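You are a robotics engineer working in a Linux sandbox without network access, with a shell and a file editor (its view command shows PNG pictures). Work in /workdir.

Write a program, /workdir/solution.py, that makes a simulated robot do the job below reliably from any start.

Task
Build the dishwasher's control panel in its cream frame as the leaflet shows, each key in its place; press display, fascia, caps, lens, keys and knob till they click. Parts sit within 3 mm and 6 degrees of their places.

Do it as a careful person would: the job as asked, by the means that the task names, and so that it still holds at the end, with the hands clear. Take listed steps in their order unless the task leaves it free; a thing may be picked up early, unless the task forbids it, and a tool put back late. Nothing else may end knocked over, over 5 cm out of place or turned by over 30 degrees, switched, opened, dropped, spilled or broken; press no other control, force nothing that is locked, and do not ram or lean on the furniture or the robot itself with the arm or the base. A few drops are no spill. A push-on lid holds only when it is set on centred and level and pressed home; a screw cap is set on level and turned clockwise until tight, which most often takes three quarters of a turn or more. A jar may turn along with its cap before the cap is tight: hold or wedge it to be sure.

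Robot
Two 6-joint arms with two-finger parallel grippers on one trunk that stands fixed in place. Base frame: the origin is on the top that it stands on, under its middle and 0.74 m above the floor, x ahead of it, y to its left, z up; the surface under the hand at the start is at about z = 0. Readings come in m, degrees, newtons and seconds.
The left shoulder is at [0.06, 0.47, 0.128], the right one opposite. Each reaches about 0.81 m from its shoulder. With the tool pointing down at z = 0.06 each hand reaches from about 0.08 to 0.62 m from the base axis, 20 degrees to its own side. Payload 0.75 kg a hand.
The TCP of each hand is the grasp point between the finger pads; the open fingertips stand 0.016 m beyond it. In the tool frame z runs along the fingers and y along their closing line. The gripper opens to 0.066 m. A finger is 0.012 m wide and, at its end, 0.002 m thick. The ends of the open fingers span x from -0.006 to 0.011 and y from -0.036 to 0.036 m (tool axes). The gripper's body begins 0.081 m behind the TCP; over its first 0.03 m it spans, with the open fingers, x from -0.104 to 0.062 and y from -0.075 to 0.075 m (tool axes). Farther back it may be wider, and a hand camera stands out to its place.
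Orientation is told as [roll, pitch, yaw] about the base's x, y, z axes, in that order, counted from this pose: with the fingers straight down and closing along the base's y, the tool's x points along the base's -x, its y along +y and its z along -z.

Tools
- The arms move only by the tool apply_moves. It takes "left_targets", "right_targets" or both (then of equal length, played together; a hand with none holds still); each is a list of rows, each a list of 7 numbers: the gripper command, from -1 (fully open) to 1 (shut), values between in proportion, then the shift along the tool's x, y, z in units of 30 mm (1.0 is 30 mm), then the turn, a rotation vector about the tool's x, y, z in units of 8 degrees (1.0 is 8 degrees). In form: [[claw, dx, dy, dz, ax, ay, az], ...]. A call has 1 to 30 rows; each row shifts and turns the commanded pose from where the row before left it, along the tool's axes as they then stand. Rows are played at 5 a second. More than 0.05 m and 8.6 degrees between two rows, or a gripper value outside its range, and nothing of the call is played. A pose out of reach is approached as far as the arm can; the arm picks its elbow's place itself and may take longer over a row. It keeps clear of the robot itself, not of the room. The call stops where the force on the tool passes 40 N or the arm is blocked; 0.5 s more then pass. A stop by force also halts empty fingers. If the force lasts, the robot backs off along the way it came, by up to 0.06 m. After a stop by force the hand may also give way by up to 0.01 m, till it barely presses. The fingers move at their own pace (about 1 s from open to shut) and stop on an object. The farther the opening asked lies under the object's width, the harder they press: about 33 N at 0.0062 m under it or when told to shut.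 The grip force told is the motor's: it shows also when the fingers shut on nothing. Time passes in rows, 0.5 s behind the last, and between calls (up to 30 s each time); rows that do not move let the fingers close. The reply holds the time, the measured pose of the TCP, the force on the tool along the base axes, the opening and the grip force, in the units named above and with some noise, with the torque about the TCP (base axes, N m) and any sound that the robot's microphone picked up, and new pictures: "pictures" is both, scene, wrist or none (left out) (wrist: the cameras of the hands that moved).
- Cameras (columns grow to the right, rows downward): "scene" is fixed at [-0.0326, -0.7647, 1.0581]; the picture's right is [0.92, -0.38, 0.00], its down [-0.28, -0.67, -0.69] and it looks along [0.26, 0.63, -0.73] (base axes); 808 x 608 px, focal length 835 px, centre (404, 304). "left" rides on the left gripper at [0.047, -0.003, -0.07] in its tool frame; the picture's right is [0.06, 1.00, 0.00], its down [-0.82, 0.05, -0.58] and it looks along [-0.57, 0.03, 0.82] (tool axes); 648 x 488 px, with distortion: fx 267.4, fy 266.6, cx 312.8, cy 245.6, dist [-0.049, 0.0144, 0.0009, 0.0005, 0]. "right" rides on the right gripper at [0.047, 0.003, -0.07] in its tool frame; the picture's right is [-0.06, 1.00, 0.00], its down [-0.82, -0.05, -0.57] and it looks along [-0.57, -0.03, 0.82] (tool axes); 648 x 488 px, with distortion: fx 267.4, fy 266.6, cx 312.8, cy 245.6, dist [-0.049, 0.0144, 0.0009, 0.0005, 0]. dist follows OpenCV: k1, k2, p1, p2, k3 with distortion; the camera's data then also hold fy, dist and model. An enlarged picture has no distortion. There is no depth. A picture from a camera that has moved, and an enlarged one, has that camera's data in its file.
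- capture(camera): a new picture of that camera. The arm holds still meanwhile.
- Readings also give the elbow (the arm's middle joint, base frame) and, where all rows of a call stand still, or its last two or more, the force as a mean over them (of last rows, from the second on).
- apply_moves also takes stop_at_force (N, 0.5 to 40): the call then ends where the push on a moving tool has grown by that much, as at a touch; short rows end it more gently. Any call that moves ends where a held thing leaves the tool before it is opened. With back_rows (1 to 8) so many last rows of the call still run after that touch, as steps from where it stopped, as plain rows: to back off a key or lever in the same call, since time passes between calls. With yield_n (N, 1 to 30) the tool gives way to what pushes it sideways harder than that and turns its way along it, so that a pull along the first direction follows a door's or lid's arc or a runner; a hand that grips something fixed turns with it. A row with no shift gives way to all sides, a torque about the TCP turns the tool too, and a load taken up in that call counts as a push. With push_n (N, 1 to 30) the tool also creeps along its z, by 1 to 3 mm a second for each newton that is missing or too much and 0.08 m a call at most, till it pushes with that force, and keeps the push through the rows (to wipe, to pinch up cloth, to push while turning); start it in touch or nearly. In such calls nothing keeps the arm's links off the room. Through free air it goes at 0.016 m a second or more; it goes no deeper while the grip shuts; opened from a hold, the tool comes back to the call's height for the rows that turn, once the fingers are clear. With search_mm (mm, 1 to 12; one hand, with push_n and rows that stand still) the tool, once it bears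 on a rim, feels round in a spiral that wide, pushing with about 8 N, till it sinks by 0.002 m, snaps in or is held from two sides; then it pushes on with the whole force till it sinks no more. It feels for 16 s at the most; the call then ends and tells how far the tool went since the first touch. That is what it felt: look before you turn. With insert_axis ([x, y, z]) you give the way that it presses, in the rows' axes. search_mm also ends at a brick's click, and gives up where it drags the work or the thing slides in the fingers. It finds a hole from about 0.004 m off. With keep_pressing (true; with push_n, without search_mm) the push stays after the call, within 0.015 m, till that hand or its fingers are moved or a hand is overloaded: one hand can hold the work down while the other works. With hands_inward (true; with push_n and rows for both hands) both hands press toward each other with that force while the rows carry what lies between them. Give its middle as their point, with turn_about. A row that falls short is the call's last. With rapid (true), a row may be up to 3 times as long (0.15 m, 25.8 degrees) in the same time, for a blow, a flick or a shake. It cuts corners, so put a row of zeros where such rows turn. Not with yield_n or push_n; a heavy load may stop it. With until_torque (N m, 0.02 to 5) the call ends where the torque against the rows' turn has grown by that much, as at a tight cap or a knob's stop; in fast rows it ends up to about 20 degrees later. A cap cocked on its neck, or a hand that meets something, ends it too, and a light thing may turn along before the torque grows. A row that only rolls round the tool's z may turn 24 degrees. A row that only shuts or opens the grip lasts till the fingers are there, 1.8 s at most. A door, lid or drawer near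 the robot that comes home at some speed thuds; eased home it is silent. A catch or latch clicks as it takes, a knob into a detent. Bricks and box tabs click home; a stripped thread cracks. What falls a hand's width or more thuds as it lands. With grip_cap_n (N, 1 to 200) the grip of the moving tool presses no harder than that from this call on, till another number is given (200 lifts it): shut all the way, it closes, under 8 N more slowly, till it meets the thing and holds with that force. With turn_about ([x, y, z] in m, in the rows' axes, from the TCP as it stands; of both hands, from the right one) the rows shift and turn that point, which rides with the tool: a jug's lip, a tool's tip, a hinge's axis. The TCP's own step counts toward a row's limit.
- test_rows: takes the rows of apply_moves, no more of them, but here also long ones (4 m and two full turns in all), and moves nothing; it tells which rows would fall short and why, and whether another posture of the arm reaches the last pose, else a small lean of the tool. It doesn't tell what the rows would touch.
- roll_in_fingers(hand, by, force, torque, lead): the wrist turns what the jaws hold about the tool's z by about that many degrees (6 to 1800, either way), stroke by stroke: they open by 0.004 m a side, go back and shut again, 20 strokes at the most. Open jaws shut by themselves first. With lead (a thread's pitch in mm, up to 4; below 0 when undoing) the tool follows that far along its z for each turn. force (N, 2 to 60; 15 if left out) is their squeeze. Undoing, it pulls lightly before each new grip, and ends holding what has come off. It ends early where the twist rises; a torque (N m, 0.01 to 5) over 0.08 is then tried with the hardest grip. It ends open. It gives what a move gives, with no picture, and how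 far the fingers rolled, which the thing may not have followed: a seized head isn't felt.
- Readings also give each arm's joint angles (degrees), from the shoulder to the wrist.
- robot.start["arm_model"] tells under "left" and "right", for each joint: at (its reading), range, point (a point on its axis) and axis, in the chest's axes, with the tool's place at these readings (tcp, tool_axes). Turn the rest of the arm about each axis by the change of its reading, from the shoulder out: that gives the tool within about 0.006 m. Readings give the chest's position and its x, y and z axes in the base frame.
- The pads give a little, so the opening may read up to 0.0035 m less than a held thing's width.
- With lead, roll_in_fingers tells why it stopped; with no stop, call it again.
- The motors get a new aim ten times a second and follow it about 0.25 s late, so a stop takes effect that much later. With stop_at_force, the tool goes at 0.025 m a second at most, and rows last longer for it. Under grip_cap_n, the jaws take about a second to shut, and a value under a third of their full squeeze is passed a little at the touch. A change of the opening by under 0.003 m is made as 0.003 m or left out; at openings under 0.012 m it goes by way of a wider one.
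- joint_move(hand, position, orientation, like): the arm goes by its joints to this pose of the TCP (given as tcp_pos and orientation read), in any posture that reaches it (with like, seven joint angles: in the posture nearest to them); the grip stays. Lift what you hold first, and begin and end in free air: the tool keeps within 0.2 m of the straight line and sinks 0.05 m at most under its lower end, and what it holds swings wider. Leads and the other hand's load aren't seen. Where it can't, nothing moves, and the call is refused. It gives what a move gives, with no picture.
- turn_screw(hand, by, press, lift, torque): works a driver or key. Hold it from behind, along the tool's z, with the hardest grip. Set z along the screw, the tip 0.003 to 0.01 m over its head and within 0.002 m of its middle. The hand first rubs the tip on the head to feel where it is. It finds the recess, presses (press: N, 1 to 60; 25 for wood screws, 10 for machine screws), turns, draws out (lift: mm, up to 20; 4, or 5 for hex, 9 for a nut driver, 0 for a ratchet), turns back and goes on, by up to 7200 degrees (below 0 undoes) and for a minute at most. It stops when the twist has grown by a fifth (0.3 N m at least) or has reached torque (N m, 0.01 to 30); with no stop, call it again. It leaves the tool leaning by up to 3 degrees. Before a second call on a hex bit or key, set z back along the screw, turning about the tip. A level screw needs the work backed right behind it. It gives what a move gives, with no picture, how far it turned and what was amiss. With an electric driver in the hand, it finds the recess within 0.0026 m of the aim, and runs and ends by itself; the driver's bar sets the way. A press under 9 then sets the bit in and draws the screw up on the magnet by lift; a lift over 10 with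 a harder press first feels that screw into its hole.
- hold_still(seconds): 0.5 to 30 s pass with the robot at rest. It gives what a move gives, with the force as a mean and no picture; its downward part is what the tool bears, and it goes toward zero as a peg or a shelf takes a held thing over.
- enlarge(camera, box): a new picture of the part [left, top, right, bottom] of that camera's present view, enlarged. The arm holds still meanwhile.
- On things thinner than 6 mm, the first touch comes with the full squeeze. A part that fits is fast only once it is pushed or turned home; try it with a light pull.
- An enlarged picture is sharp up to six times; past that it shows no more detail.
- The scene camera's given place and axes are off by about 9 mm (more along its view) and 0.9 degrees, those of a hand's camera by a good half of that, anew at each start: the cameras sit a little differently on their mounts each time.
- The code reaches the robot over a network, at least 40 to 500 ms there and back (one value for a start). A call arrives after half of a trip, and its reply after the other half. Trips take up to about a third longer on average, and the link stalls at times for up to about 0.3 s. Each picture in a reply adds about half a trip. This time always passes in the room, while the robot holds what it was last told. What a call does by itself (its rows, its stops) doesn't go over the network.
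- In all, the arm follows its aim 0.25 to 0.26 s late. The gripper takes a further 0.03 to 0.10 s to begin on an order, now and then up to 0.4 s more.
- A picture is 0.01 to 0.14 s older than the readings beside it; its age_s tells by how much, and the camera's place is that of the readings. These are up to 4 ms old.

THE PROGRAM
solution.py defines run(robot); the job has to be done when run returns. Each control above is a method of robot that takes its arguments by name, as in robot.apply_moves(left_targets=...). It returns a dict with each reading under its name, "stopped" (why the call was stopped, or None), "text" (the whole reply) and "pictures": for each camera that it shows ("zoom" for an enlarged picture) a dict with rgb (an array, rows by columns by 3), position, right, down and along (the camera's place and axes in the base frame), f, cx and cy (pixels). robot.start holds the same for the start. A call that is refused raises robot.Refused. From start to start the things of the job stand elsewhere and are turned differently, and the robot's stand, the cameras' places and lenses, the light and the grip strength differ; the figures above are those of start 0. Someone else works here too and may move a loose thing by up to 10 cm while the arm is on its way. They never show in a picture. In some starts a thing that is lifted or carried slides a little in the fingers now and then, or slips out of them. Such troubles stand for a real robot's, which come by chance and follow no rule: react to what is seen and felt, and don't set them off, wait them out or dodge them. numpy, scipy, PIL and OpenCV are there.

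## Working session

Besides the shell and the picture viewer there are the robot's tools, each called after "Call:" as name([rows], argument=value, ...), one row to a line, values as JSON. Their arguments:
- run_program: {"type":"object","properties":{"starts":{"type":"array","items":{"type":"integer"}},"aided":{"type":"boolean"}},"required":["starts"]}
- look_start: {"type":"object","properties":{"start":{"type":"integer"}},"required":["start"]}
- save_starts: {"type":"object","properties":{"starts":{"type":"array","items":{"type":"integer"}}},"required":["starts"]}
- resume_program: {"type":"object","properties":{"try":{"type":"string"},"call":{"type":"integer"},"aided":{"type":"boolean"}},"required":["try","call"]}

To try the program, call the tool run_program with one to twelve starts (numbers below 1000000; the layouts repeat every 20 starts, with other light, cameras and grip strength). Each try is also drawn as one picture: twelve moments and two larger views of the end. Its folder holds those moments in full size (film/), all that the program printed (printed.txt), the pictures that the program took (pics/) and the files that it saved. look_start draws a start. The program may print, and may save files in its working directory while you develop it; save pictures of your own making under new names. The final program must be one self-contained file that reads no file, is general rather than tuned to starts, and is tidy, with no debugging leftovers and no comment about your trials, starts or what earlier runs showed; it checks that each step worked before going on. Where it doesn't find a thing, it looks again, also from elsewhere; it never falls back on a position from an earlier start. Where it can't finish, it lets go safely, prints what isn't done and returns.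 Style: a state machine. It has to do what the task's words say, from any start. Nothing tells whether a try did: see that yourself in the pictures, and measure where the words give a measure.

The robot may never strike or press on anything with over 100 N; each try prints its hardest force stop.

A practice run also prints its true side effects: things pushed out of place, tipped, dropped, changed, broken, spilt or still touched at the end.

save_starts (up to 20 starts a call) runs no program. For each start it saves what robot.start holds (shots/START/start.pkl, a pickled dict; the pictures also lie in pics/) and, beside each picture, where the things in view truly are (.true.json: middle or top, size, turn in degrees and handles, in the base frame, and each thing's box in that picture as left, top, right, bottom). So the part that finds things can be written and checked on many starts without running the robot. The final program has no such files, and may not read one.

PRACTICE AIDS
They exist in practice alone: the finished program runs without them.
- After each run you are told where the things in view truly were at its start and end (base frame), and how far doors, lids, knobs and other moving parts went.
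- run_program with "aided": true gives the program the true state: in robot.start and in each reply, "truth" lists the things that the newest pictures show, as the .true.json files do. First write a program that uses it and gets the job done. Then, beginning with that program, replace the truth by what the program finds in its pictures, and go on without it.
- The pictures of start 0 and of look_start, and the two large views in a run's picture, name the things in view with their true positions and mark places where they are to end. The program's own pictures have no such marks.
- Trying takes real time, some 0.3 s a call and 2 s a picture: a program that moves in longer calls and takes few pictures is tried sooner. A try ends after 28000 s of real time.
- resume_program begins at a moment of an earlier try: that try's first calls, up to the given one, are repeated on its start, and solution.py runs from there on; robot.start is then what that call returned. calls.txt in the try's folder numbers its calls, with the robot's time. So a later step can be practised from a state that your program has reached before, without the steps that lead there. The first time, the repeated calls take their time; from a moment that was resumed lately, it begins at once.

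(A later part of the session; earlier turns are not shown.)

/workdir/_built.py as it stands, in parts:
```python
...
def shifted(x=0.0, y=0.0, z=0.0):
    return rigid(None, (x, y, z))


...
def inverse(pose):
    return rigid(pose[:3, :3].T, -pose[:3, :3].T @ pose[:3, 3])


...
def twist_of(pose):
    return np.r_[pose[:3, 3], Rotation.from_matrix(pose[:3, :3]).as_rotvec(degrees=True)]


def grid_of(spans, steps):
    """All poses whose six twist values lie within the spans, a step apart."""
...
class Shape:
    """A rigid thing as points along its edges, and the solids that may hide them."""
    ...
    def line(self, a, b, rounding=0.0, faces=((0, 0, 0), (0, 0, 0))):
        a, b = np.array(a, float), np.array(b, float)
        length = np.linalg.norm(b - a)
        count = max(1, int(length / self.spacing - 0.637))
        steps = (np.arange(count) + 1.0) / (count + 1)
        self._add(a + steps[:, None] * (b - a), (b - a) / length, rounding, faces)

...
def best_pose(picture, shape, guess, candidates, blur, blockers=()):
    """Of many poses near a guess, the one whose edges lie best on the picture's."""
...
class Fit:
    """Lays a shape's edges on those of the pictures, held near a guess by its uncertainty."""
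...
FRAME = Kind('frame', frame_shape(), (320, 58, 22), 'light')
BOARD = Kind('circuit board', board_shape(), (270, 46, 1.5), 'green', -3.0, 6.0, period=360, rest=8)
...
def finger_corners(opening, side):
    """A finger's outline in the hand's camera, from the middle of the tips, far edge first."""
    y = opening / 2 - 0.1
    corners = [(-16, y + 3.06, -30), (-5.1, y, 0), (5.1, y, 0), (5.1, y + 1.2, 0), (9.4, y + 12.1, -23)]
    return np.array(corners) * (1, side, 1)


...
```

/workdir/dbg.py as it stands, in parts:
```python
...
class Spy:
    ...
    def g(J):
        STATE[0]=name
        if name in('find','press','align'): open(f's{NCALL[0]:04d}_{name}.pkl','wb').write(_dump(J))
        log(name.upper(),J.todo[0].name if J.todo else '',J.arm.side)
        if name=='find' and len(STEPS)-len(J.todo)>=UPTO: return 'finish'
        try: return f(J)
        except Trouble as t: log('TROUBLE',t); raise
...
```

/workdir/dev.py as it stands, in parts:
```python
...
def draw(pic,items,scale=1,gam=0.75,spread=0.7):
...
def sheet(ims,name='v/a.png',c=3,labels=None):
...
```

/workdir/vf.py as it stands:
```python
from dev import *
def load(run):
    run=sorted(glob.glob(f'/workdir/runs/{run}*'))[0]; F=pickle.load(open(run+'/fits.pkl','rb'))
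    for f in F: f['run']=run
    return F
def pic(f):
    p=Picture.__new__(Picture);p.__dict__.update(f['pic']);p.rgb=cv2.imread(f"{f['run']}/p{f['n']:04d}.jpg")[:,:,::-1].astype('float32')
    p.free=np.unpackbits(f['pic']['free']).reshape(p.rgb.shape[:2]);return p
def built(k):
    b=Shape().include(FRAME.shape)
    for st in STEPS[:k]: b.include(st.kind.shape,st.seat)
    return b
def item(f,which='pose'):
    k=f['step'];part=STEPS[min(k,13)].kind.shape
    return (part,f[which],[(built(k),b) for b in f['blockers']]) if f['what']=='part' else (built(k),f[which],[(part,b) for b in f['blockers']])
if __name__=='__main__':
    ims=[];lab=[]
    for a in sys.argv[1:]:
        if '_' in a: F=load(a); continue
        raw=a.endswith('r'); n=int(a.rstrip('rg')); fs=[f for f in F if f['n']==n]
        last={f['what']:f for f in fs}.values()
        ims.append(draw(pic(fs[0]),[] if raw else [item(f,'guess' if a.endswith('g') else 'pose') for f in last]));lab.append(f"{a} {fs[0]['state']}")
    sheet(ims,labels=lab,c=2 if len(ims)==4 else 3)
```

View /workdir/v/a.png

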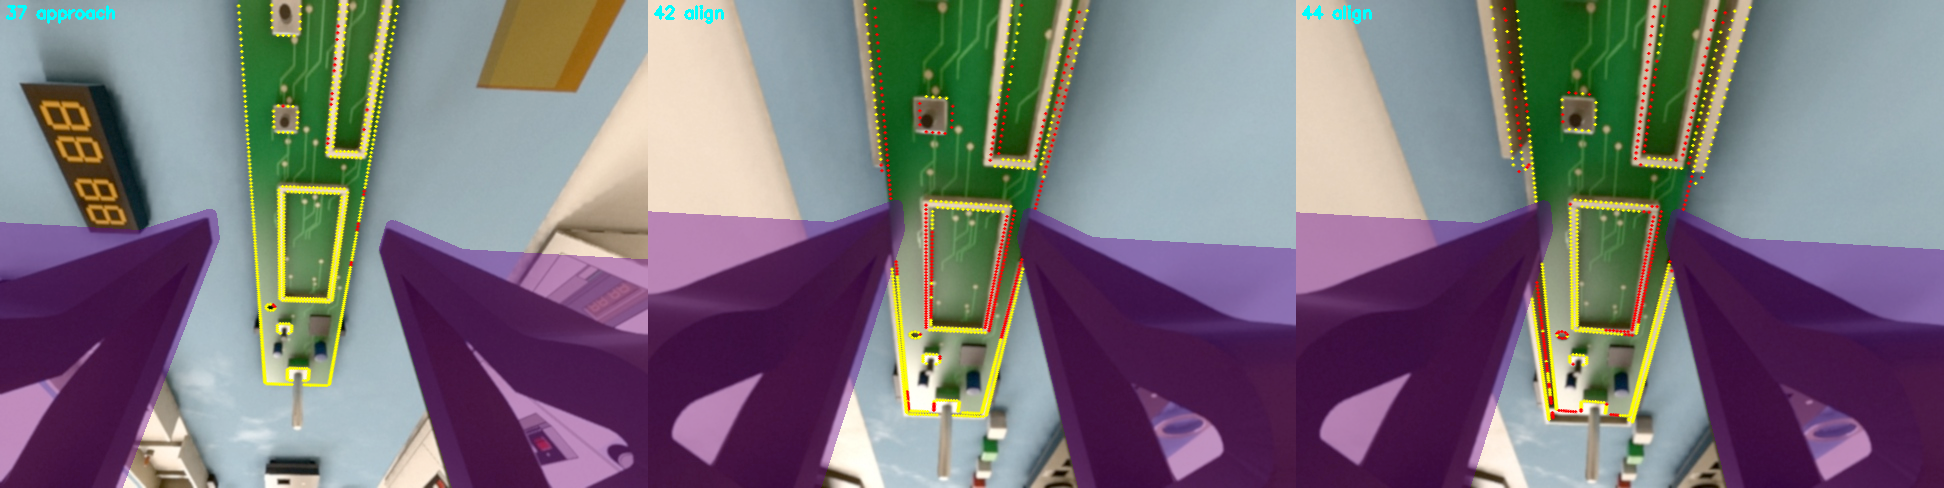

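```bash
cd /workdir; cat > t4.py <<'E'
from vf import *
F=load('011_start1');ims=[]
for f in F:
    if f['what']=='part' and f['n']>40:
        p=pic(f); g=f['hand']@inverse(F[1]['hand'])@F[1]['guess']
        r=best_pose(p,BOARD.shape,g,g@grid_of((6,0,10,4,4,0),(1,1,1,2,1,1)),1.5)
        fit=Fit([p],BOARD.shape,r,(2,1,2,2,2,1),(6,4,3,3)); print(twist_of(inverse(g)@r),twist_of(inverse(g)@fit.pose),fit.share,twist_of(inverse(fit.pose)@f['hand'])[:3])
        fr=Fit([p],FRAME.shape,F[2]['guess'],(2,2,1.5,.4,.4,.5),(6,4,3,3),[(BOARD.shape,fit.pose)]); print('  frame',twist_of(inverse(F[2]['guess'])@fr.pose),fr.share,fr.count,twist_of(inverse(fr.pose)@fit.pose))
        ims.append(draw(p,[(BOARD.shape,fit.pose),(FRAME.shape,fr.pose,[(BOARD.shape,fit.pose)])]))
sheet(ims)
E
python3 t4.py; cat runs/011_start0/calls.txt | tail -6; ls runs/011_start0/film
```

```text
[-1.  0.  2. -2.  1. -0.] [-1.41 -0.87  2.39  2.3   1.26 -0.16] 0.5964343598055105 [ 0.27  0.64 -5.35]
  frame [ 2.6   0.22 -3.87 -0.04 -0.2   0.02] 1.0 149 [-3.08 -0.72 36.17  2.76  1.92 -0.24]
[-1. -0.  2. -2.  0. -0.] [-1.65 -1.05  2.74  1.96  0.64 -0.18] 0.6952998379254457 [ 0.45  0.84 -5.7 ]
  frame [ 1.47 -1.43  0.15 -0.04 -0.3   0.06] 0.8754716981132076 265 [ 4.02  2.34 21.62  2.76  0.    0.09]
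36 82.3 s apply_moves
37 82.5 s enlarge
38 84.3 s apply_moves
39 86.0 s apply_moves
40 87.8 s apply_moves
41 90.7 s apply_moves
00_0s.png
01_8s.png
02_14s.png
03_29s.png
04_37s.png
05_43s.png
06_49s.png
07_54s.png
08_63s.png
09_82s.png
10_88s.png
11_91s.png
```

View /workdir/runs/011_start0/film.png

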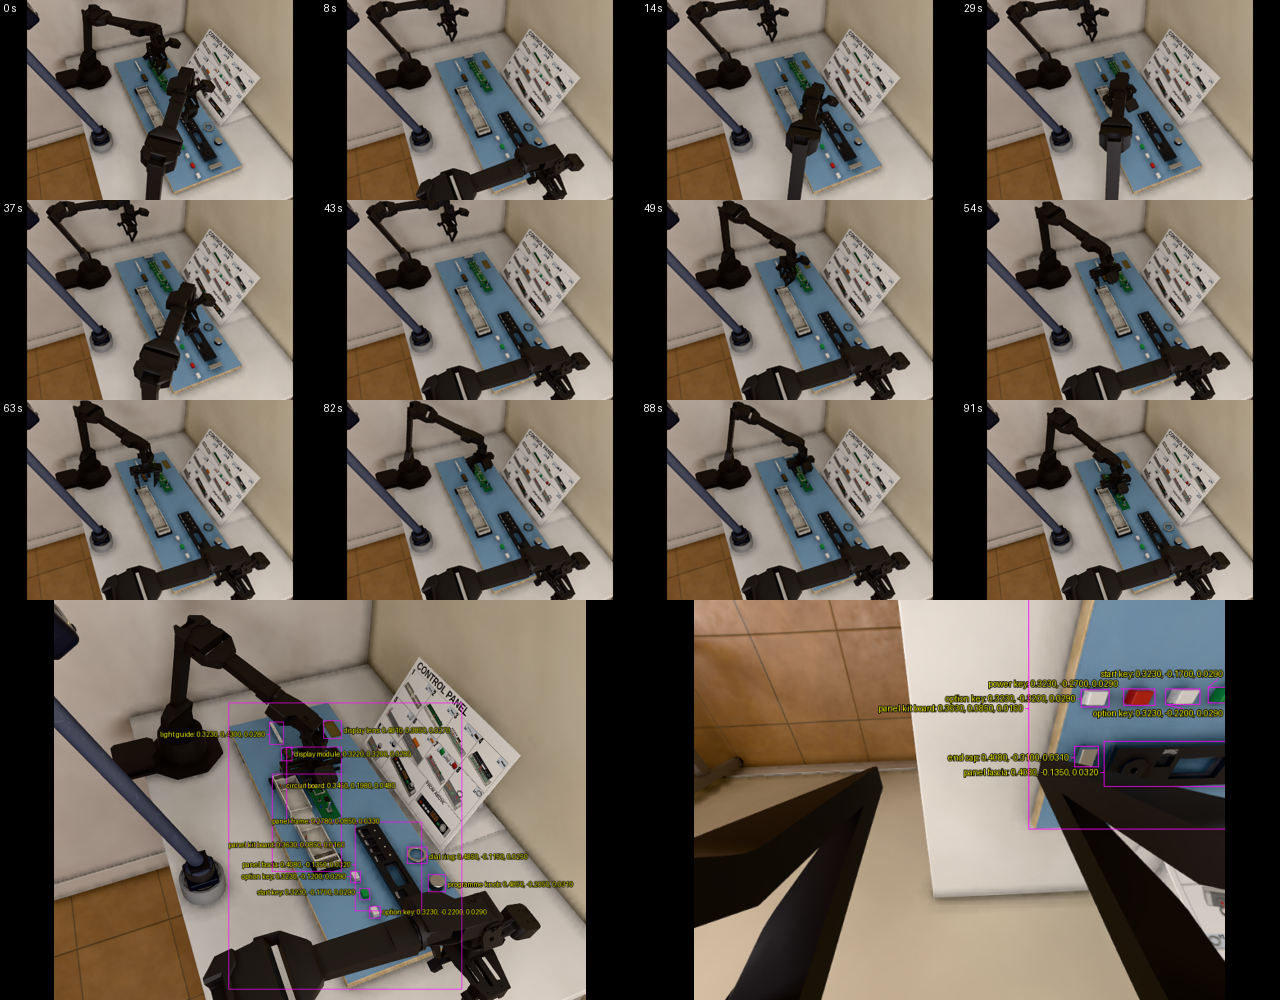

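```bash
cd /workdir; sed -i 's/g@grid_of((6,0,10,4,4,0),(1,1,1,2,1,1))/g@grid_of((3,2,6,14,2,0),(1,1,1,2,1,1))/' t4.py; python3 t4.py
```

```text
Traceback (most recent call last):
  File "/workdir/t4.py", line 6, in <module>
    r=best_pose(p,BOARD.shape,g,g@grid_of((3,2,6,14,2,0),(1,1,1,2,1,1)),1.5)
  File "/workdir/_built.py", line 319, in best_pose
    grain = cv2.remap(picture.grain(blur), picture.project(ahead).astype(np.float32), None, cv2.INTER_NEAREST)
cv2.error: OpenCV(4.12.0) /io/opencv/modules/imgproc/src/imgwarp.cpp:1713: error: (-215:Assertion failed) dst.cols < SHRT_MAX && dst.rows < SHRT_MAX && src.cols < SHRT_MAX && src.rows < SHRT_MAX in function 'remap'
```

View /workdir/v/a.png

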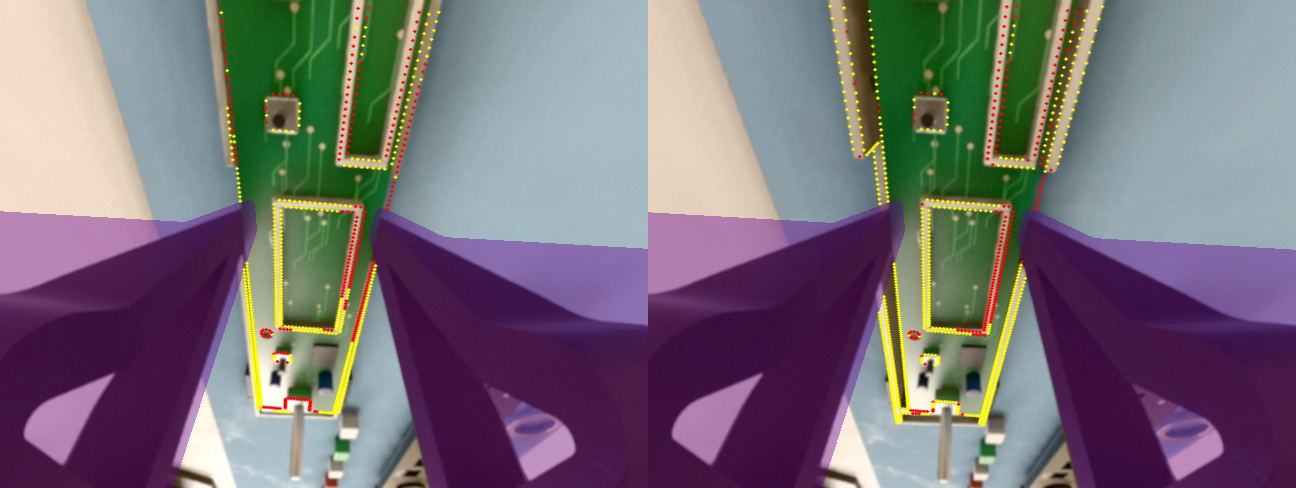

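```bash
cd /workdir; cat > t4.py <<'E'
from vf import *
F=load('011_start1');ims=[]
for f in F:
    if f['what']=='part' and f['n']>40:
        p=pic(f); g=f['hand']@inverse(F[1]['hand'])@F[1]['guess']; R=[]
        for dz in (0,3,6,9,12):
            fit=Fit([p],BOARD.shape,g@shifted(-0.5*dz,0,dz),(3,2,3,3,2,1),(8,6,4,3,3)); print(dz,twist_of(inverse(g)@fit.pose),round(fit.share,2),twist_of(inverse(fit.pose)@f['hand'])[:3]); R.append(fit)
        fit=max(R,key=lambda f:f.share)
        fr=Fit([p],FRAME.shape,F[2]['guess'],(2,2,1.5,.4,.4,.5),(6,4,3,3),[(BOARD.shape,fit.pose)]); print('  frame',twist_of(inverse(F[2]['guess'])@fr.pose),fr.share,fr.count,twist_of(inverse(fr.pose)@fit.pose))
        ims.append(draw(p,[(BOARD.shape,fit.pose),(FRAME.shape,fr.pose,[(BOARD.shape,fit.pose)])]))
sheet(ims)
E
python3 t4.py
```

```text
0 [-1.76 -1.    2.97  0.75  1.94  0.02] 0.59 [ 0.7   0.89 -5.91]
3 [-2.41 -0.7   4.48  2.18  0.62  0.49] 0.62 [ 1.23  0.39 -7.43]
6 [-2.65 -0.59  4.9   0.9   0.63  0.46] 0.66 [ 1.48  0.43 -7.84]
9 [-3.76 -0.39  7.2   0.35  0.72 -0.24] 0.67 [  2.63   0.32 -10.11]
12 [-4.42 -0.02  9.19  2.53 -1.44  0.35] 0.63 [  2.85  -0.56 -12.19]
  frame [ 0.   -0.24  0.04  0.    0.01  0.05] 0.35294117647058826 17 [-2.92  0.21 37.09  0.77  1.18 -0.35]
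0 [-1.64 -1.06  2.72  2.15  0.63 -0.19] 0.7 [ 0.44  0.83 -5.69]
3 [-1.64 -1.06  2.73  2.15  0.63 -0.18] 0.7 [ 0.44  0.83 -5.7 ]
6 [-3.99 -0.31  7.02  6.12  0.74 -0.19] 0.72 [ 2.86 -0.77 -9.89]
9 [-3.38 -0.31  7.02  6.32  0.8  -0.2 ] 0.71 [ 2.26 -0.81 -9.9 ]
12 [-5.71 -0.66 10.07 -0.26  2.45  0.44] 0.54 [  5.01   0.65 -12.81]
  frame [ 0.45 -0.51  1.35 -0.09  0.46 -0.48] 0.6631016042780749 187 [ 2.29  2.11 24.72  6.97 -0.61  0.69]
```

```bash
cd /workdir; cat > t5.py <<'E'
from vf import *
F=load('011_start1');ims=[]
for f in (F[0],F[3]):
    p=pic(f); p.free[:]=1; im=draw(p,[],scale=2); ims.append(im[:,300:950])
p=pic(F[3]);g=F[3]['hand']@inverse(F[1]['hand'])@F[1]['guess']
ims.append(draw(p,[(BOARD.shape,g)],scale=2)[:,300:950])
print(twist_of(inverse(g)@F[3]['hand']),F[3]['opening'],twist_of(inverse(F[0]['pose'])@F[0]['hand']))
sheet(ims)
E
python3 t5.py
```

```text
[  -1.26   -0.02   -2.94    0.   -179.74    0.75] 44.8 [  -2.68   -2.25   22.96   -2.55 -179.47    0.55]
```

View /workdir/v/a.png

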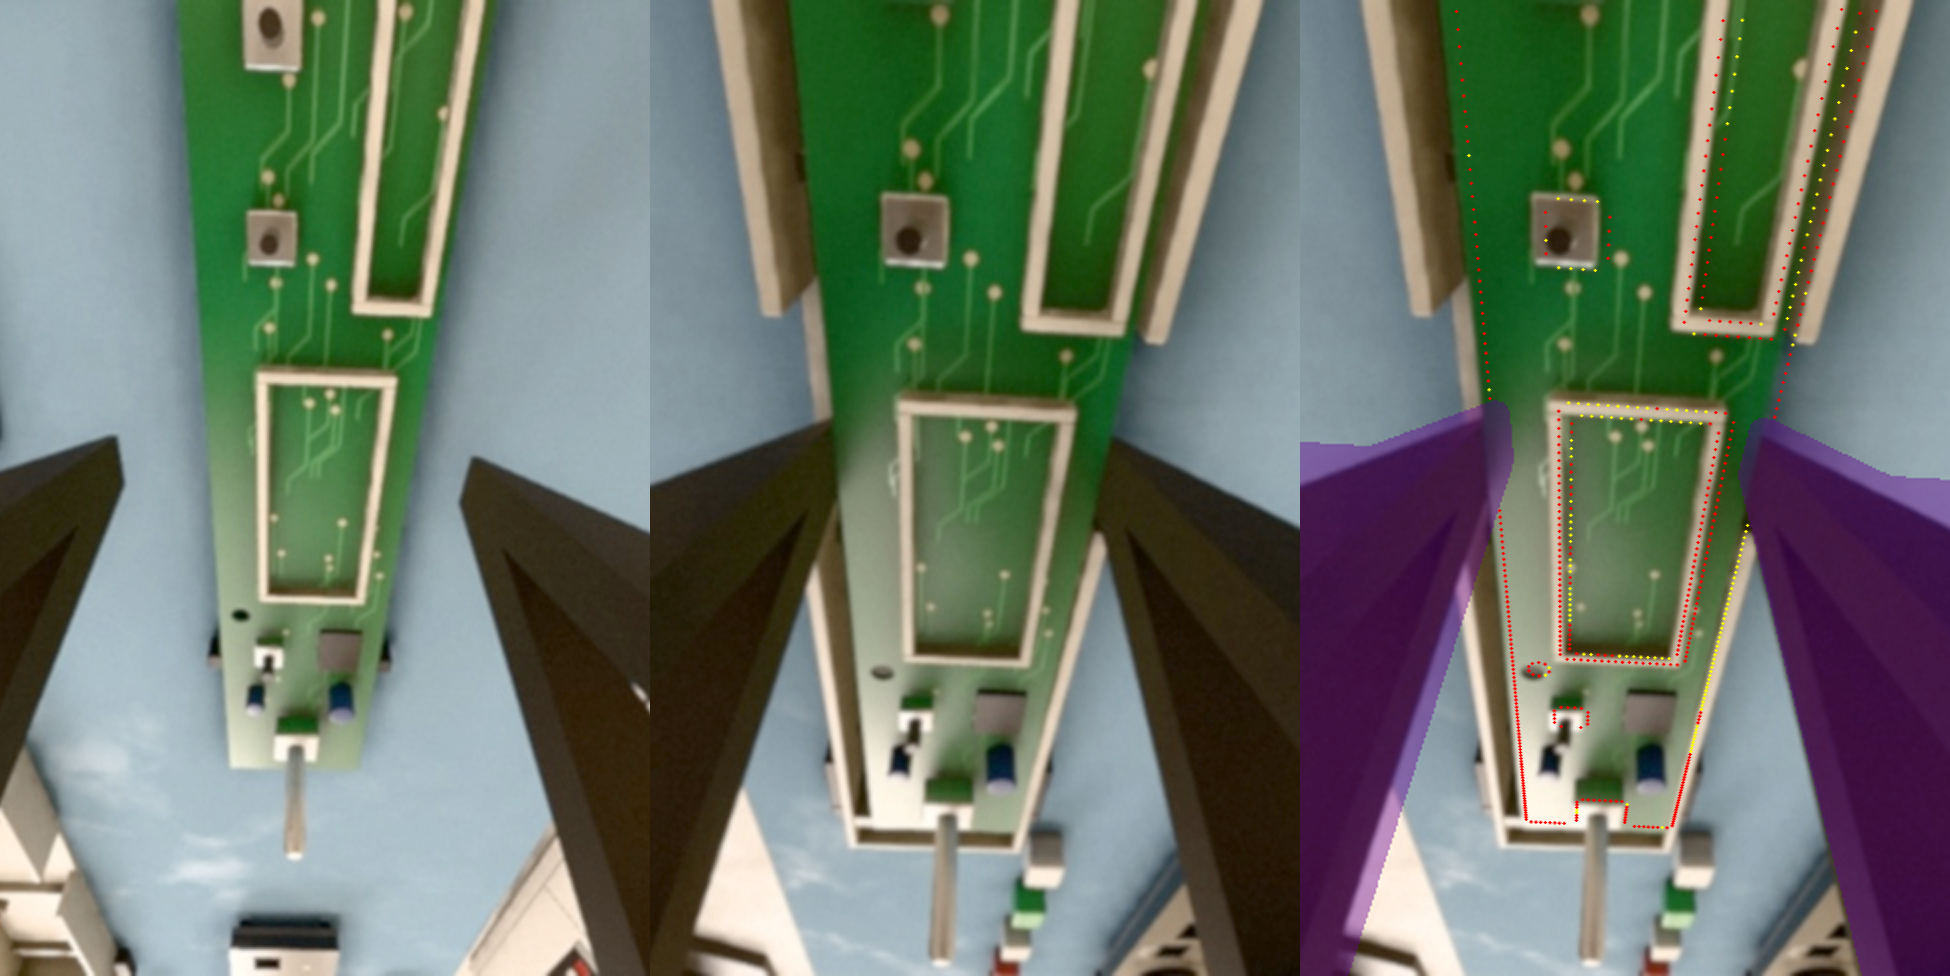

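```bash
cd /workdir; cat > t5.py <<'E'
from vf import *
F=load('011_start1');ims=[]
for f in (F[0],F[1],F[3]):
    p=pic(f); p.free[:]=1; it=[]
    for side in (-1,1):
        s=Shape(1.0);c=finger_corners(f['opening'],side); s.line(c[0],c[1]+0.2*(c[0]-c[1]));s.line(c[3]+0.3*(c[4]-c[3]),c[4])
        r=Fit([p],s,f['hand'],(1,3,0.01,.01,.01,.01),(10,6,4,3)); print(f['opening'],side,twist_of(inverse(f['hand'])@r.pose)[:2],r.share); it.append((s,r.pose))
    if f['n']>40:
        g=f['hand']@inverse(F[1]['hand'])@F[1]['guess']; p=pic(f)
        r=best_pose(p,BOARD.shape,g,g@grid_of((3,3,4,3,1,1),(1,0.6,1,3,1,1)),1.5)
        fit=Fit([p],BOARD.shape,r,(2,2,2,2,2,1),(6,4,3,3)); print(twist_of(inverse(g)@r),twist_of(inverse(g)@fit.pose),fit.share,twist_of(inverse(fit.pose)@f['hand'])[:3])
E
python3 t5.py
```

```text
61.9 -1 [-1.71 -1.38] 1.0
61.9 1 [-1.67 -0.98] 1.0
44.8 -1 [-1.39 -1.41] 0.9523809523809523
44.8 1 [-1.37 -1.12] 0.9523809523809523
[ 0.  -1.2  0.   0.   0.   0. ] [-0.44 -1.41  0.94 -0.69  0.36  0.38] 0.9423076923076923 [-0.78  1.44 -3.87]
44.8 -1 [-1.27 -1.61] 0.9761904761904762
44.8 1 [-1.24 -1.33] 0.9523809523809523
[ 0.  -1.2  0.   0.  -1.   0. ] [-0.37 -1.51  0.57 -0.12 -0.56  0.23] 0.9038461538461539 [-0.92  1.49 -3.49]
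```

```bash
cd /workdir && ls && wc -l src/*.py && cat src/a_head.py src/b_vision.py
```

```text
_built.py
an2.py
ba0.py
ba1.py
cal1.py
dbg.py
dev.py
ex1.py
ex2.py
ex3.py
ex4.py
ex5.py
ex6.py
exlib.py
fin1.py
fin2.py
kin.py
kitposes.pkl
m4.py
mk.py
mont.py
or1.py
params.json
pics
plot.py
pm.py
reinit.py
runs
sh.py
shots
solution.py
src
start0
t1.py
t2.py
t3.py
t4.py
t5.py
tab.py
v
vf.py
   79 src/a_head.py
  263 src/b_vision.py
  161 src/c_models.py
   44 src/d_chain.py
  205 src/e_arm.py
   70 src/f_calibration.py
   85 src/g_finding.py
  355 src/h_job.py
 1262 total
"""Builds the dishwasher's control panel in its frame, in the leaflet's order."""
import copy
import itertools
import math
from dataclasses import dataclass

import cv2
import numpy as np
from scipy.optimize import least_squares
from scipy.spatial import cKDTree
from scipy.spatial.transform import Rotation

# ---------------------------------------------------------------- geometry
# Lengths are in millimetres, poses are 4 x 4 matrices.


def rigid(rotation=None, shift=(0, 0, 0)):
    pose = np.eye(4)
    if rotation is not None:
        pose[:3, :3] = rotation
    pose[:3, 3] = shift
    return pose


def shifted(x=0.0, y=0.0, z=0.0):
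    return rigid(None, (x, y, z))


def turned(axis, degrees):
    return rigid(Rotation.from_euler(axis, degrees, degrees=True).as_matrix())


def planar(x, y, z, yaw):
    return shifted(x, y, z) @ turned('z', yaw)


def inverse(pose):
    return rigid(pose[:3, :3].T, -pose[:3, :3].T @ pose[:3, 3])


def carry(pose, points):
    return np.asarray(points, float) @ pose[:3, :3].T + pose[:3, 3]


def pose_of(twist):
    """The pose for a shift (mm) and a rotation vector (degrees)."""
    return rigid(Rotation.from_rotvec(twist[3:], degrees=True).as_matrix(), twist[:3])


def twist_of(pose):
    return np.r_[pose[:3, 3], Rotation.from_matrix(pose[:3, :3]).as_rotvec(degrees=True)]


def grid_of(spans, steps):
    """All poses whose six twist values lie within the spans, a step apart."""
    ticks = [np.arange(-(span // step), span // step + 1) * step for span, step in zip(spans, steps)]
    twists = np.array(list(itertools.product(*ticks)), float)
    poses = np.tile(np.eye(4), (len(twists), 1, 1))
    poses[:, :3, :3] = Rotation.from_rotvec(twists[:, 3:], degrees=True).as_matrix()
    poses[:, :3, 3] = twists[:, :3]
    return poses


def yaw_of(pose):
    return math.degrees(math.atan2(pose[1, 0] - pose[0, 1], pose[0, 0] + pose[1, 1]))


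def tilt_of(pose):
    return math.degrees(math.acos(np.clip(pose[2, 2], -1, 1)))


def wrap(angle, period=360.0):
    return (angle + period / 2) % period - period / 2


def unit(vectors):
    vectors = np.asarray(vectors, float)
    return vectors / np.maximum(np.linalg.norm(vectors, axis=-1, keepdims=True), 1e-12)


# ---------------------------------------------------------------- edge models


class Shape:
    """A rigid thing as points along its edges, and the solids that may hide them."""

    def __init__(self, spacing=1.5):
        self.spacing = spacing
        self.rows = np.zeros((0, 14))   # point, tangent, rounding, two face normals, edge number
        self.boxes, self.drums = [], []

    def _add(self, points, tangents, rounding=0.0, faces=((0, 0, 0), (0, 0, 0))):
        count = len(points)
        number = self.rows[-1, 13] + 1 if len(self.rows) else 0
        columns = [points, tangents, [rounding], faces[0], faces[1], [number]]
        rows = np.hstack([np.broadcast_to(c, (count, np.shape(c)[-1])) for c in columns])
        self.rows = np.vstack([self.rows, rows])

    def line(self, a, b, rounding=0.0, faces=((0, 0, 0), (0, 0, 0))):
        a, b = np.array(a, float), np.array(b, float)
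        length = np.linalg.norm(b - a)
        count = max(1, int(length / self.spacing - 0.637))
        steps = (np.arange(count) + 1.0) / (count + 1)
        self._add(a + steps[:, None] * (b - a), (b - a) / length, rounding, faces)

    def rectangle(self, x, y, length, width, z):
        corners = [(x + i * length / 2, y + j * width / 2, z)
                   for i, j in ((-1, -1), (1, -1), (1, 1), (-1, 1))]
        for k in range(4):
            self.line(corners[k - 1], corners[k])

    def circle(self, x, y, radius, z):
        count = max(8, int(2 * math.pi * radius / self.spacing + 0.137))
        angle = np.arange(count) * 2 * math.pi / count
        cos, sin, zero = np.cos(angle), np.sin(angle), np.zeros(count)
        self._add(np.c_[x + radius * cos, y + radius * sin, zero + z], np.c_[-sin, cos, zero])

    def solid(self, x, y, length, width, bottom, top):
        self.boxes.append([[x - length / 2, y - width / 2, bottom], [x + length / 2, y + width / 2, top]])

    def drum(self, x, y, radius, bottom, top):
        self.drums.append([x, y, radius, bottom, top])

    def block(self, x, y, length, width, bottom, top, rounding=0.0):
        """A box with its twelve edges; rounded edges count only where they form the outline."""
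        middle = np.array([x, y, (bottom + top) / 2])
        half = np.array([length, width, top - bottom]) / 2 - rounding
        self.boxes.append([middle - half - 0.6 * rounding, middle + half + 0.6 * rounding])
        axes = np.eye(3)
        for k in range(3):
            for i, j in ((-1, -1), (1, -1), (1, 1), (-1, 1)):
                faces = (i * axes[k - 1], j * axes[k - 2])
                centre = middle + (faces[0] + faces[1]) * half
                self.line(centre - axes[k] * half, centre + axes[k] * half, rounding, faces)

    def include(self, other, pose=np.eye(4), edges=True):
        """Takes in another shape that lies square to this one."""
        if edges:
            rows = other.rows.copy()
            rows[:, :3] = carry(pose, rows[:, :3])
            for k in (3, 7, 10):
                rows[:, k:k + 3] = rows[:, k:k + 3] @ pose[:3, :3].T
            rows[:, 13] += self.rows[-1, 13] + 1 if len(self.rows) else 0
            self.rows = np.vstack([self.rows, rows])
        self.boxes += [np.sort(carry(pose, box), axis=0) for box in other.boxes]
        for x, y, radius, bottom, top in other.drums:
            foot = carry(pose, (x, y, bottom))
            self.drum(foot[0], foot[1], radius, foot[2], foot[2] + top - bottom)
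        return self

    def hides(self, points, eye, margin=-0.06):
        """Which points a solid, grown by the margin, hides from the eye."""
        ray = eye - points
        ray[np.abs(ray) < 1e-9] = 1e-9
        hidden = np.zeros(len(points), bool)
        if self.boxes:
            boxes = np.array(self.boxes)
            low = (boxes[None, :, 0] - margin - points[:, None]) / ray[:, None]
            high = (boxes[None, :, 1] + margin - points[:, None]) / ray[:, None]
            enter = np.maximum(np.minimum(low, high).max(2), 0)
            leave = np.minimum(np.maximum(low, high).min(2), 1)
            hidden |= (enter < leave).any(1)
        for x, y, radius, bottom, top in self.drums:
            span = np.sort((np.array([bottom - margin, top + margin]) - points[:, 2:]) / ray[:, 2:], 1)
            enter, leave = np.maximum(span[:, 0], 0), np.minimum(span[:, 1], 1)
            offset = points[:, :2] - (x, y)
            nearest = -(offset * ray[:, :2]).sum(1) / (ray[:, :2] ** 2).sum(1)
            nearest = np.clip(nearest, enter, leave)
            gap = np.linalg.norm(offset + nearest[:, None] * ray[:, :2], axis=1)
            hidden |= (enter < leave) & (gap < radius + margin)
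        return hidden

    def outline(self, eye):
        """All edge points as the eye would see them, and which of them it does see."""
        points, tangents, rounding = self.rows[:, :3], self.rows[:, 3:6], self.rows[:, 6]
        first, second = self.rows[:, 7:10], self.rows[:, 10:13]
        ray = eye - points
        outward = unit(np.cross(tangents, ray))
        outward *= np.sign((outward * (first + second)).sum(1))[:, None]
        points = points + rounding[:, None] * outward
        seen = (rounding == 0) | ((ray * first).sum(1) * (ray * second).sum(1) < 0)
        return points, seen & ~self.hides(points, eye)


# ---------------------------------------------------------------- pictures


class Picture:
    """One picture as an ideal pinhole view, with the camera's pose as the robot reads it."""

    def __init__(self, data):
        axes = np.array([data['right'], data['down'], data['along']], float).T
        self.pose = rigid(Rotation.from_matrix(axes).as_matrix(), 1000 * np.array(data['position']))
        self.focal = float(data['f'])
        self.centre = np.array([data['cx'], data['cy']], float) - 0.5
        rgb = np.ascontiguousarray(data['rgb'])
        if 'dist' in data:
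            lens = np.array([[self.focal, 0, self.centre[0]], [0, data['fy'], self.centre[1]], [0, 0, 1]])
            ideal = lens.copy()
            ideal[1, 1] = self.focal
            rgb = cv2.undistort(rgb, lens, np.array(data['dist'], float), None, ideal)
        self.rgb = cv2.GaussianBlur(rgb.astype(np.float32), (0, 0), 0.6)
        self.size = np.array(rgb.shape[1::-1])
        self.free = np.ones(rgb.shape[:2], np.uint8)    # 0 where the fingers are in the way

    def seen_from(self, pose):
        other = copy.copy(self)
        other.pose = pose
        return other

    def blank(self, outline):
        """Marks a polygon, given in the camera's axes, as being in the way."""
        corners = np.round(self.project(outline)).astype(np.int32)
        cv2.fillPoly(self.free, [corners], 0)
        cv2.polylines(self.free, [corners], True, 0, 5 + int(self.focal / 90))

    def grain(self, blur):
        """The direction of the edges, as doubled angles that count by their clearness."""
        across, down = (cv2.Sobel(self.rgb, cv2.CV_32F, *order) / 8 for order in ((1, 0), (0, 1)))
        terms = [(across * across).sum(2), (down * down).sum(2), (across * down).sum(2)]
        xx, yy, xy = np.array(terms) / (terms[0] + terms[1] + 16)
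        return cv2.GaussianBlur(np.dstack([xx - yy, 2 * xy]) * self.free[..., None], (0, 0), blur)

    def reaches(self, doubt):
        """Shrinking search widths (pixels) for edges that may be some millimetres off at the fingertips."""
        return [max(3, round(share * doubt * self.focal / 100)) for share in (1, 0.5, 0.25, 0.12)]

    def project(self, points):
        """Pixels of points that are given in the camera's axes."""
        return self.centre + self.focal * points[..., :2] / np.maximum(points[..., 2:], 1.0)

    def shows(self, pixels, border=4):
        inside = ((pixels >= border) & (pixels <= self.size - 1 - border)).all(-1)
        index = np.clip(np.round(pixels), 0, self.size - 1).astype(int)
        return inside & (self.free[index[..., 1], index[..., 0]] > 0)

    def colours(self, pixels):
        pixels = np.asarray(pixels, np.float32)
        return cv2.remap(self.rgb, pixels, None, cv2.INTER_LINEAR, borderMode=cv2.BORDER_REPLICATE)

    def contrast(self, pixels, normals, reach):
        """The colour gradient across each edge point, from -reach to reach pixels."""
        across = np.arange(-reach - 2, reach + 3)[None, :, None] * normals[:, None]
        along = normals[:, None, ::-1] * (1, -1)
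        profile = sum(self.colours(pixels[:, None] + across + k * along) for k in (-3, -1.5, 0, 1.5, 3)) / 5
        return np.linalg.norm(profile[:, 2:] - profile[:, :-2], axis=2) / 2


class Trace:
    """The visible edge points of a shape in one picture, and the picture's edges near them."""

    def __init__(self, picture, shape, pose, reach, blockers=()):
        self.picture = picture
        view = inverse(picture.pose) @ pose
        eye = inverse(view)[:3, 3]
        points, seen = shape.outline(eye)
        ahead = carry(view, points)
        pixels = picture.project(ahead)
        seen &= (ahead[:, 2] > 20) & picture.shows(pixels)
        for other, other_pose in blockers:
            into = inverse(other_pose) @ pose
            seen[seen] = ~other.hides(carry(into, points[seen]), carry(into, eye), 0.7)
        along = picture.project(carry(view, points + 0.1 * shape.rows[:, 3:6])) - pixels
        seen &= np.linalg.norm(along, axis=1) > 0.025 * picture.focal / np.maximum(ahead[:, 2], 1)
        normals = unit(along)[:, ::-1] * (1, -1)
        index = np.flatnonzero(seen)
        index = index[~self._crowded(pixels[index], normals[index], shape.rows[index, 13])]
        self.index, self.points = index, points[index]
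        self.pixels, self.normals = pixels[index], normals[index]
        self.offsets = self.strengths = np.zeros((len(index), 1))
        if len(index):
            self._search(reach)

    @staticmethod
    def _crowded(pixels, normals, edges):
        """Points whose edge runs too close to another one to be told from it."""
        crowded = np.zeros(len(pixels), bool)
        if len(pixels) > 1:
            a, b = cKDTree(pixels).query_pairs(7.0, output_type='ndarray').T
            parallel = np.abs((normals[a] * normals[b]).sum(1)) > 0.9
            close = np.abs(((pixels[a] - pixels[b]) * normals[a]).sum(1)) < 2.2
            clash = parallel & close & (edges[a] != edges[b])
            crowded[a[clash]] = crowded[b[clash]] = True
        return crowded

    def _search(self, reach):
        gradient = self.picture.contrast(self.pixels, self.normals, reach)
        left, middle, right = gradient[:, :-2], gradient[:, 1:-1], gradient[:, 2:]
        peak = (middle >= left) & (middle > right) & (middle > 1.5)
        self.strengths = np.where(peak, middle, 0)
        bend = np.minimum(left - 2 * middle + right, -1e-6)
        self.offsets = np.arange(-reach, reach + 1) + np.clip(0.5 * (left - right) / bend, -0.5, 0.5)

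    def misses(self, pose, spread, points=None):
        """Each point's distance (pixels) from its likeliest picture edge, its weight and its slopes."""
        points = self.points if points is None else points
        view = inverse(self.picture.pose) @ pose
        ahead = carry(view, points)
        moved = ((self.picture.project(ahead) - self.pixels) * self.normals).sum(1)
        gaps = moved[:, None] - self.offsets
        merit = np.sqrt(self.strengths) * np.exp(-0.5 * np.minimum((gaps / (1.5 * spread)) ** 2, 50))
        rows, best = np.arange(len(points)), merit.argmax(1)
        miss, strength = gaps[rows, best], self.strengths[rows, best]
        weight = np.minimum(strength / 6, 1) * np.maximum(1 - (miss / (3 * spread)) ** 2, 0) ** 2
        push = np.c_[self.normals, -(self.normals * ahead[:, :2]).sum(1) / ahead[:, 2]]
        push = (push * self.picture.focal / ahead[:, 2:]) @ view[:3, :3]
        return miss, weight, np.c_[push, np.radians(np.cross(points, push))]


def best_pose(picture, shape, guess, candidates, blur, blockers=()):
    """Of many poses near a guess, the one whose edges lie best on the picture's."""
    trace = Trace(picture, shape, guess, 1, blockers)
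    if not len(trace.index):
        return guess
    step = max(1, len(trace.index) // 200)
    points, (nx, ny) = trace.points[::step], trace.normals[::step].T
    views = (inverse(picture.pose) @ candidates).astype(np.float32)
    ahead = points.astype(np.float32) @ views[:, :3, :3].transpose(0, 2, 1) + views[:, None, :3, 3]
    grain = cv2.remap(picture.grain(blur), picture.project(ahead).astype(np.float32), None, cv2.INTER_NEAREST)
    return candidates[np.argmax(grain[..., 0] @ (nx * nx - ny * ny) + grain[..., 1] @ (2 * nx * ny))]


class Fit:
    """Lays a shape's edges on those of the pictures, held near a guess by its uncertainty."""

    def __init__(self, pictures, shape, guess, doubt, reaches=(8, 4, 3), blockers=(), start=None):
        self.pose = guess if start is None else start
        prior = np.diag(1 / np.square(doubt)) if np.ndim(doubt) == 1 else np.linalg.inv(doubt)
        for reach in reaches:
            self.traces = [Trace(p, shape, self.pose, reach, blockers) for p in pictures]
            for spread in np.maximum(reach * np.array([0.5, 0.35, 0.25, 0.18]), 0.6):
                parts = [trace.misses(self.pose, spread) for trace in self.traces]
                miss, weight, slopes = (np.concatenate(column) for column in zip(*parts))
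                weighted = slopes.T * weight / max(spread, 1.5) ** 2
                information = weighted @ slopes + prior
                pull = weighted @ miss + prior @ twist_of(inverse(guess) @ self.pose)
                self.pose = self.pose @ pose_of(-np.linalg.solve(information, pull))
        self.covariance = np.linalg.inv(information)
        self.count = len(miss)
        self.hits = (weight > 0.1) & (np.abs(miss) < 1.0)
        self.share = float(self.hits.mean()) if self.count else 0.0
```

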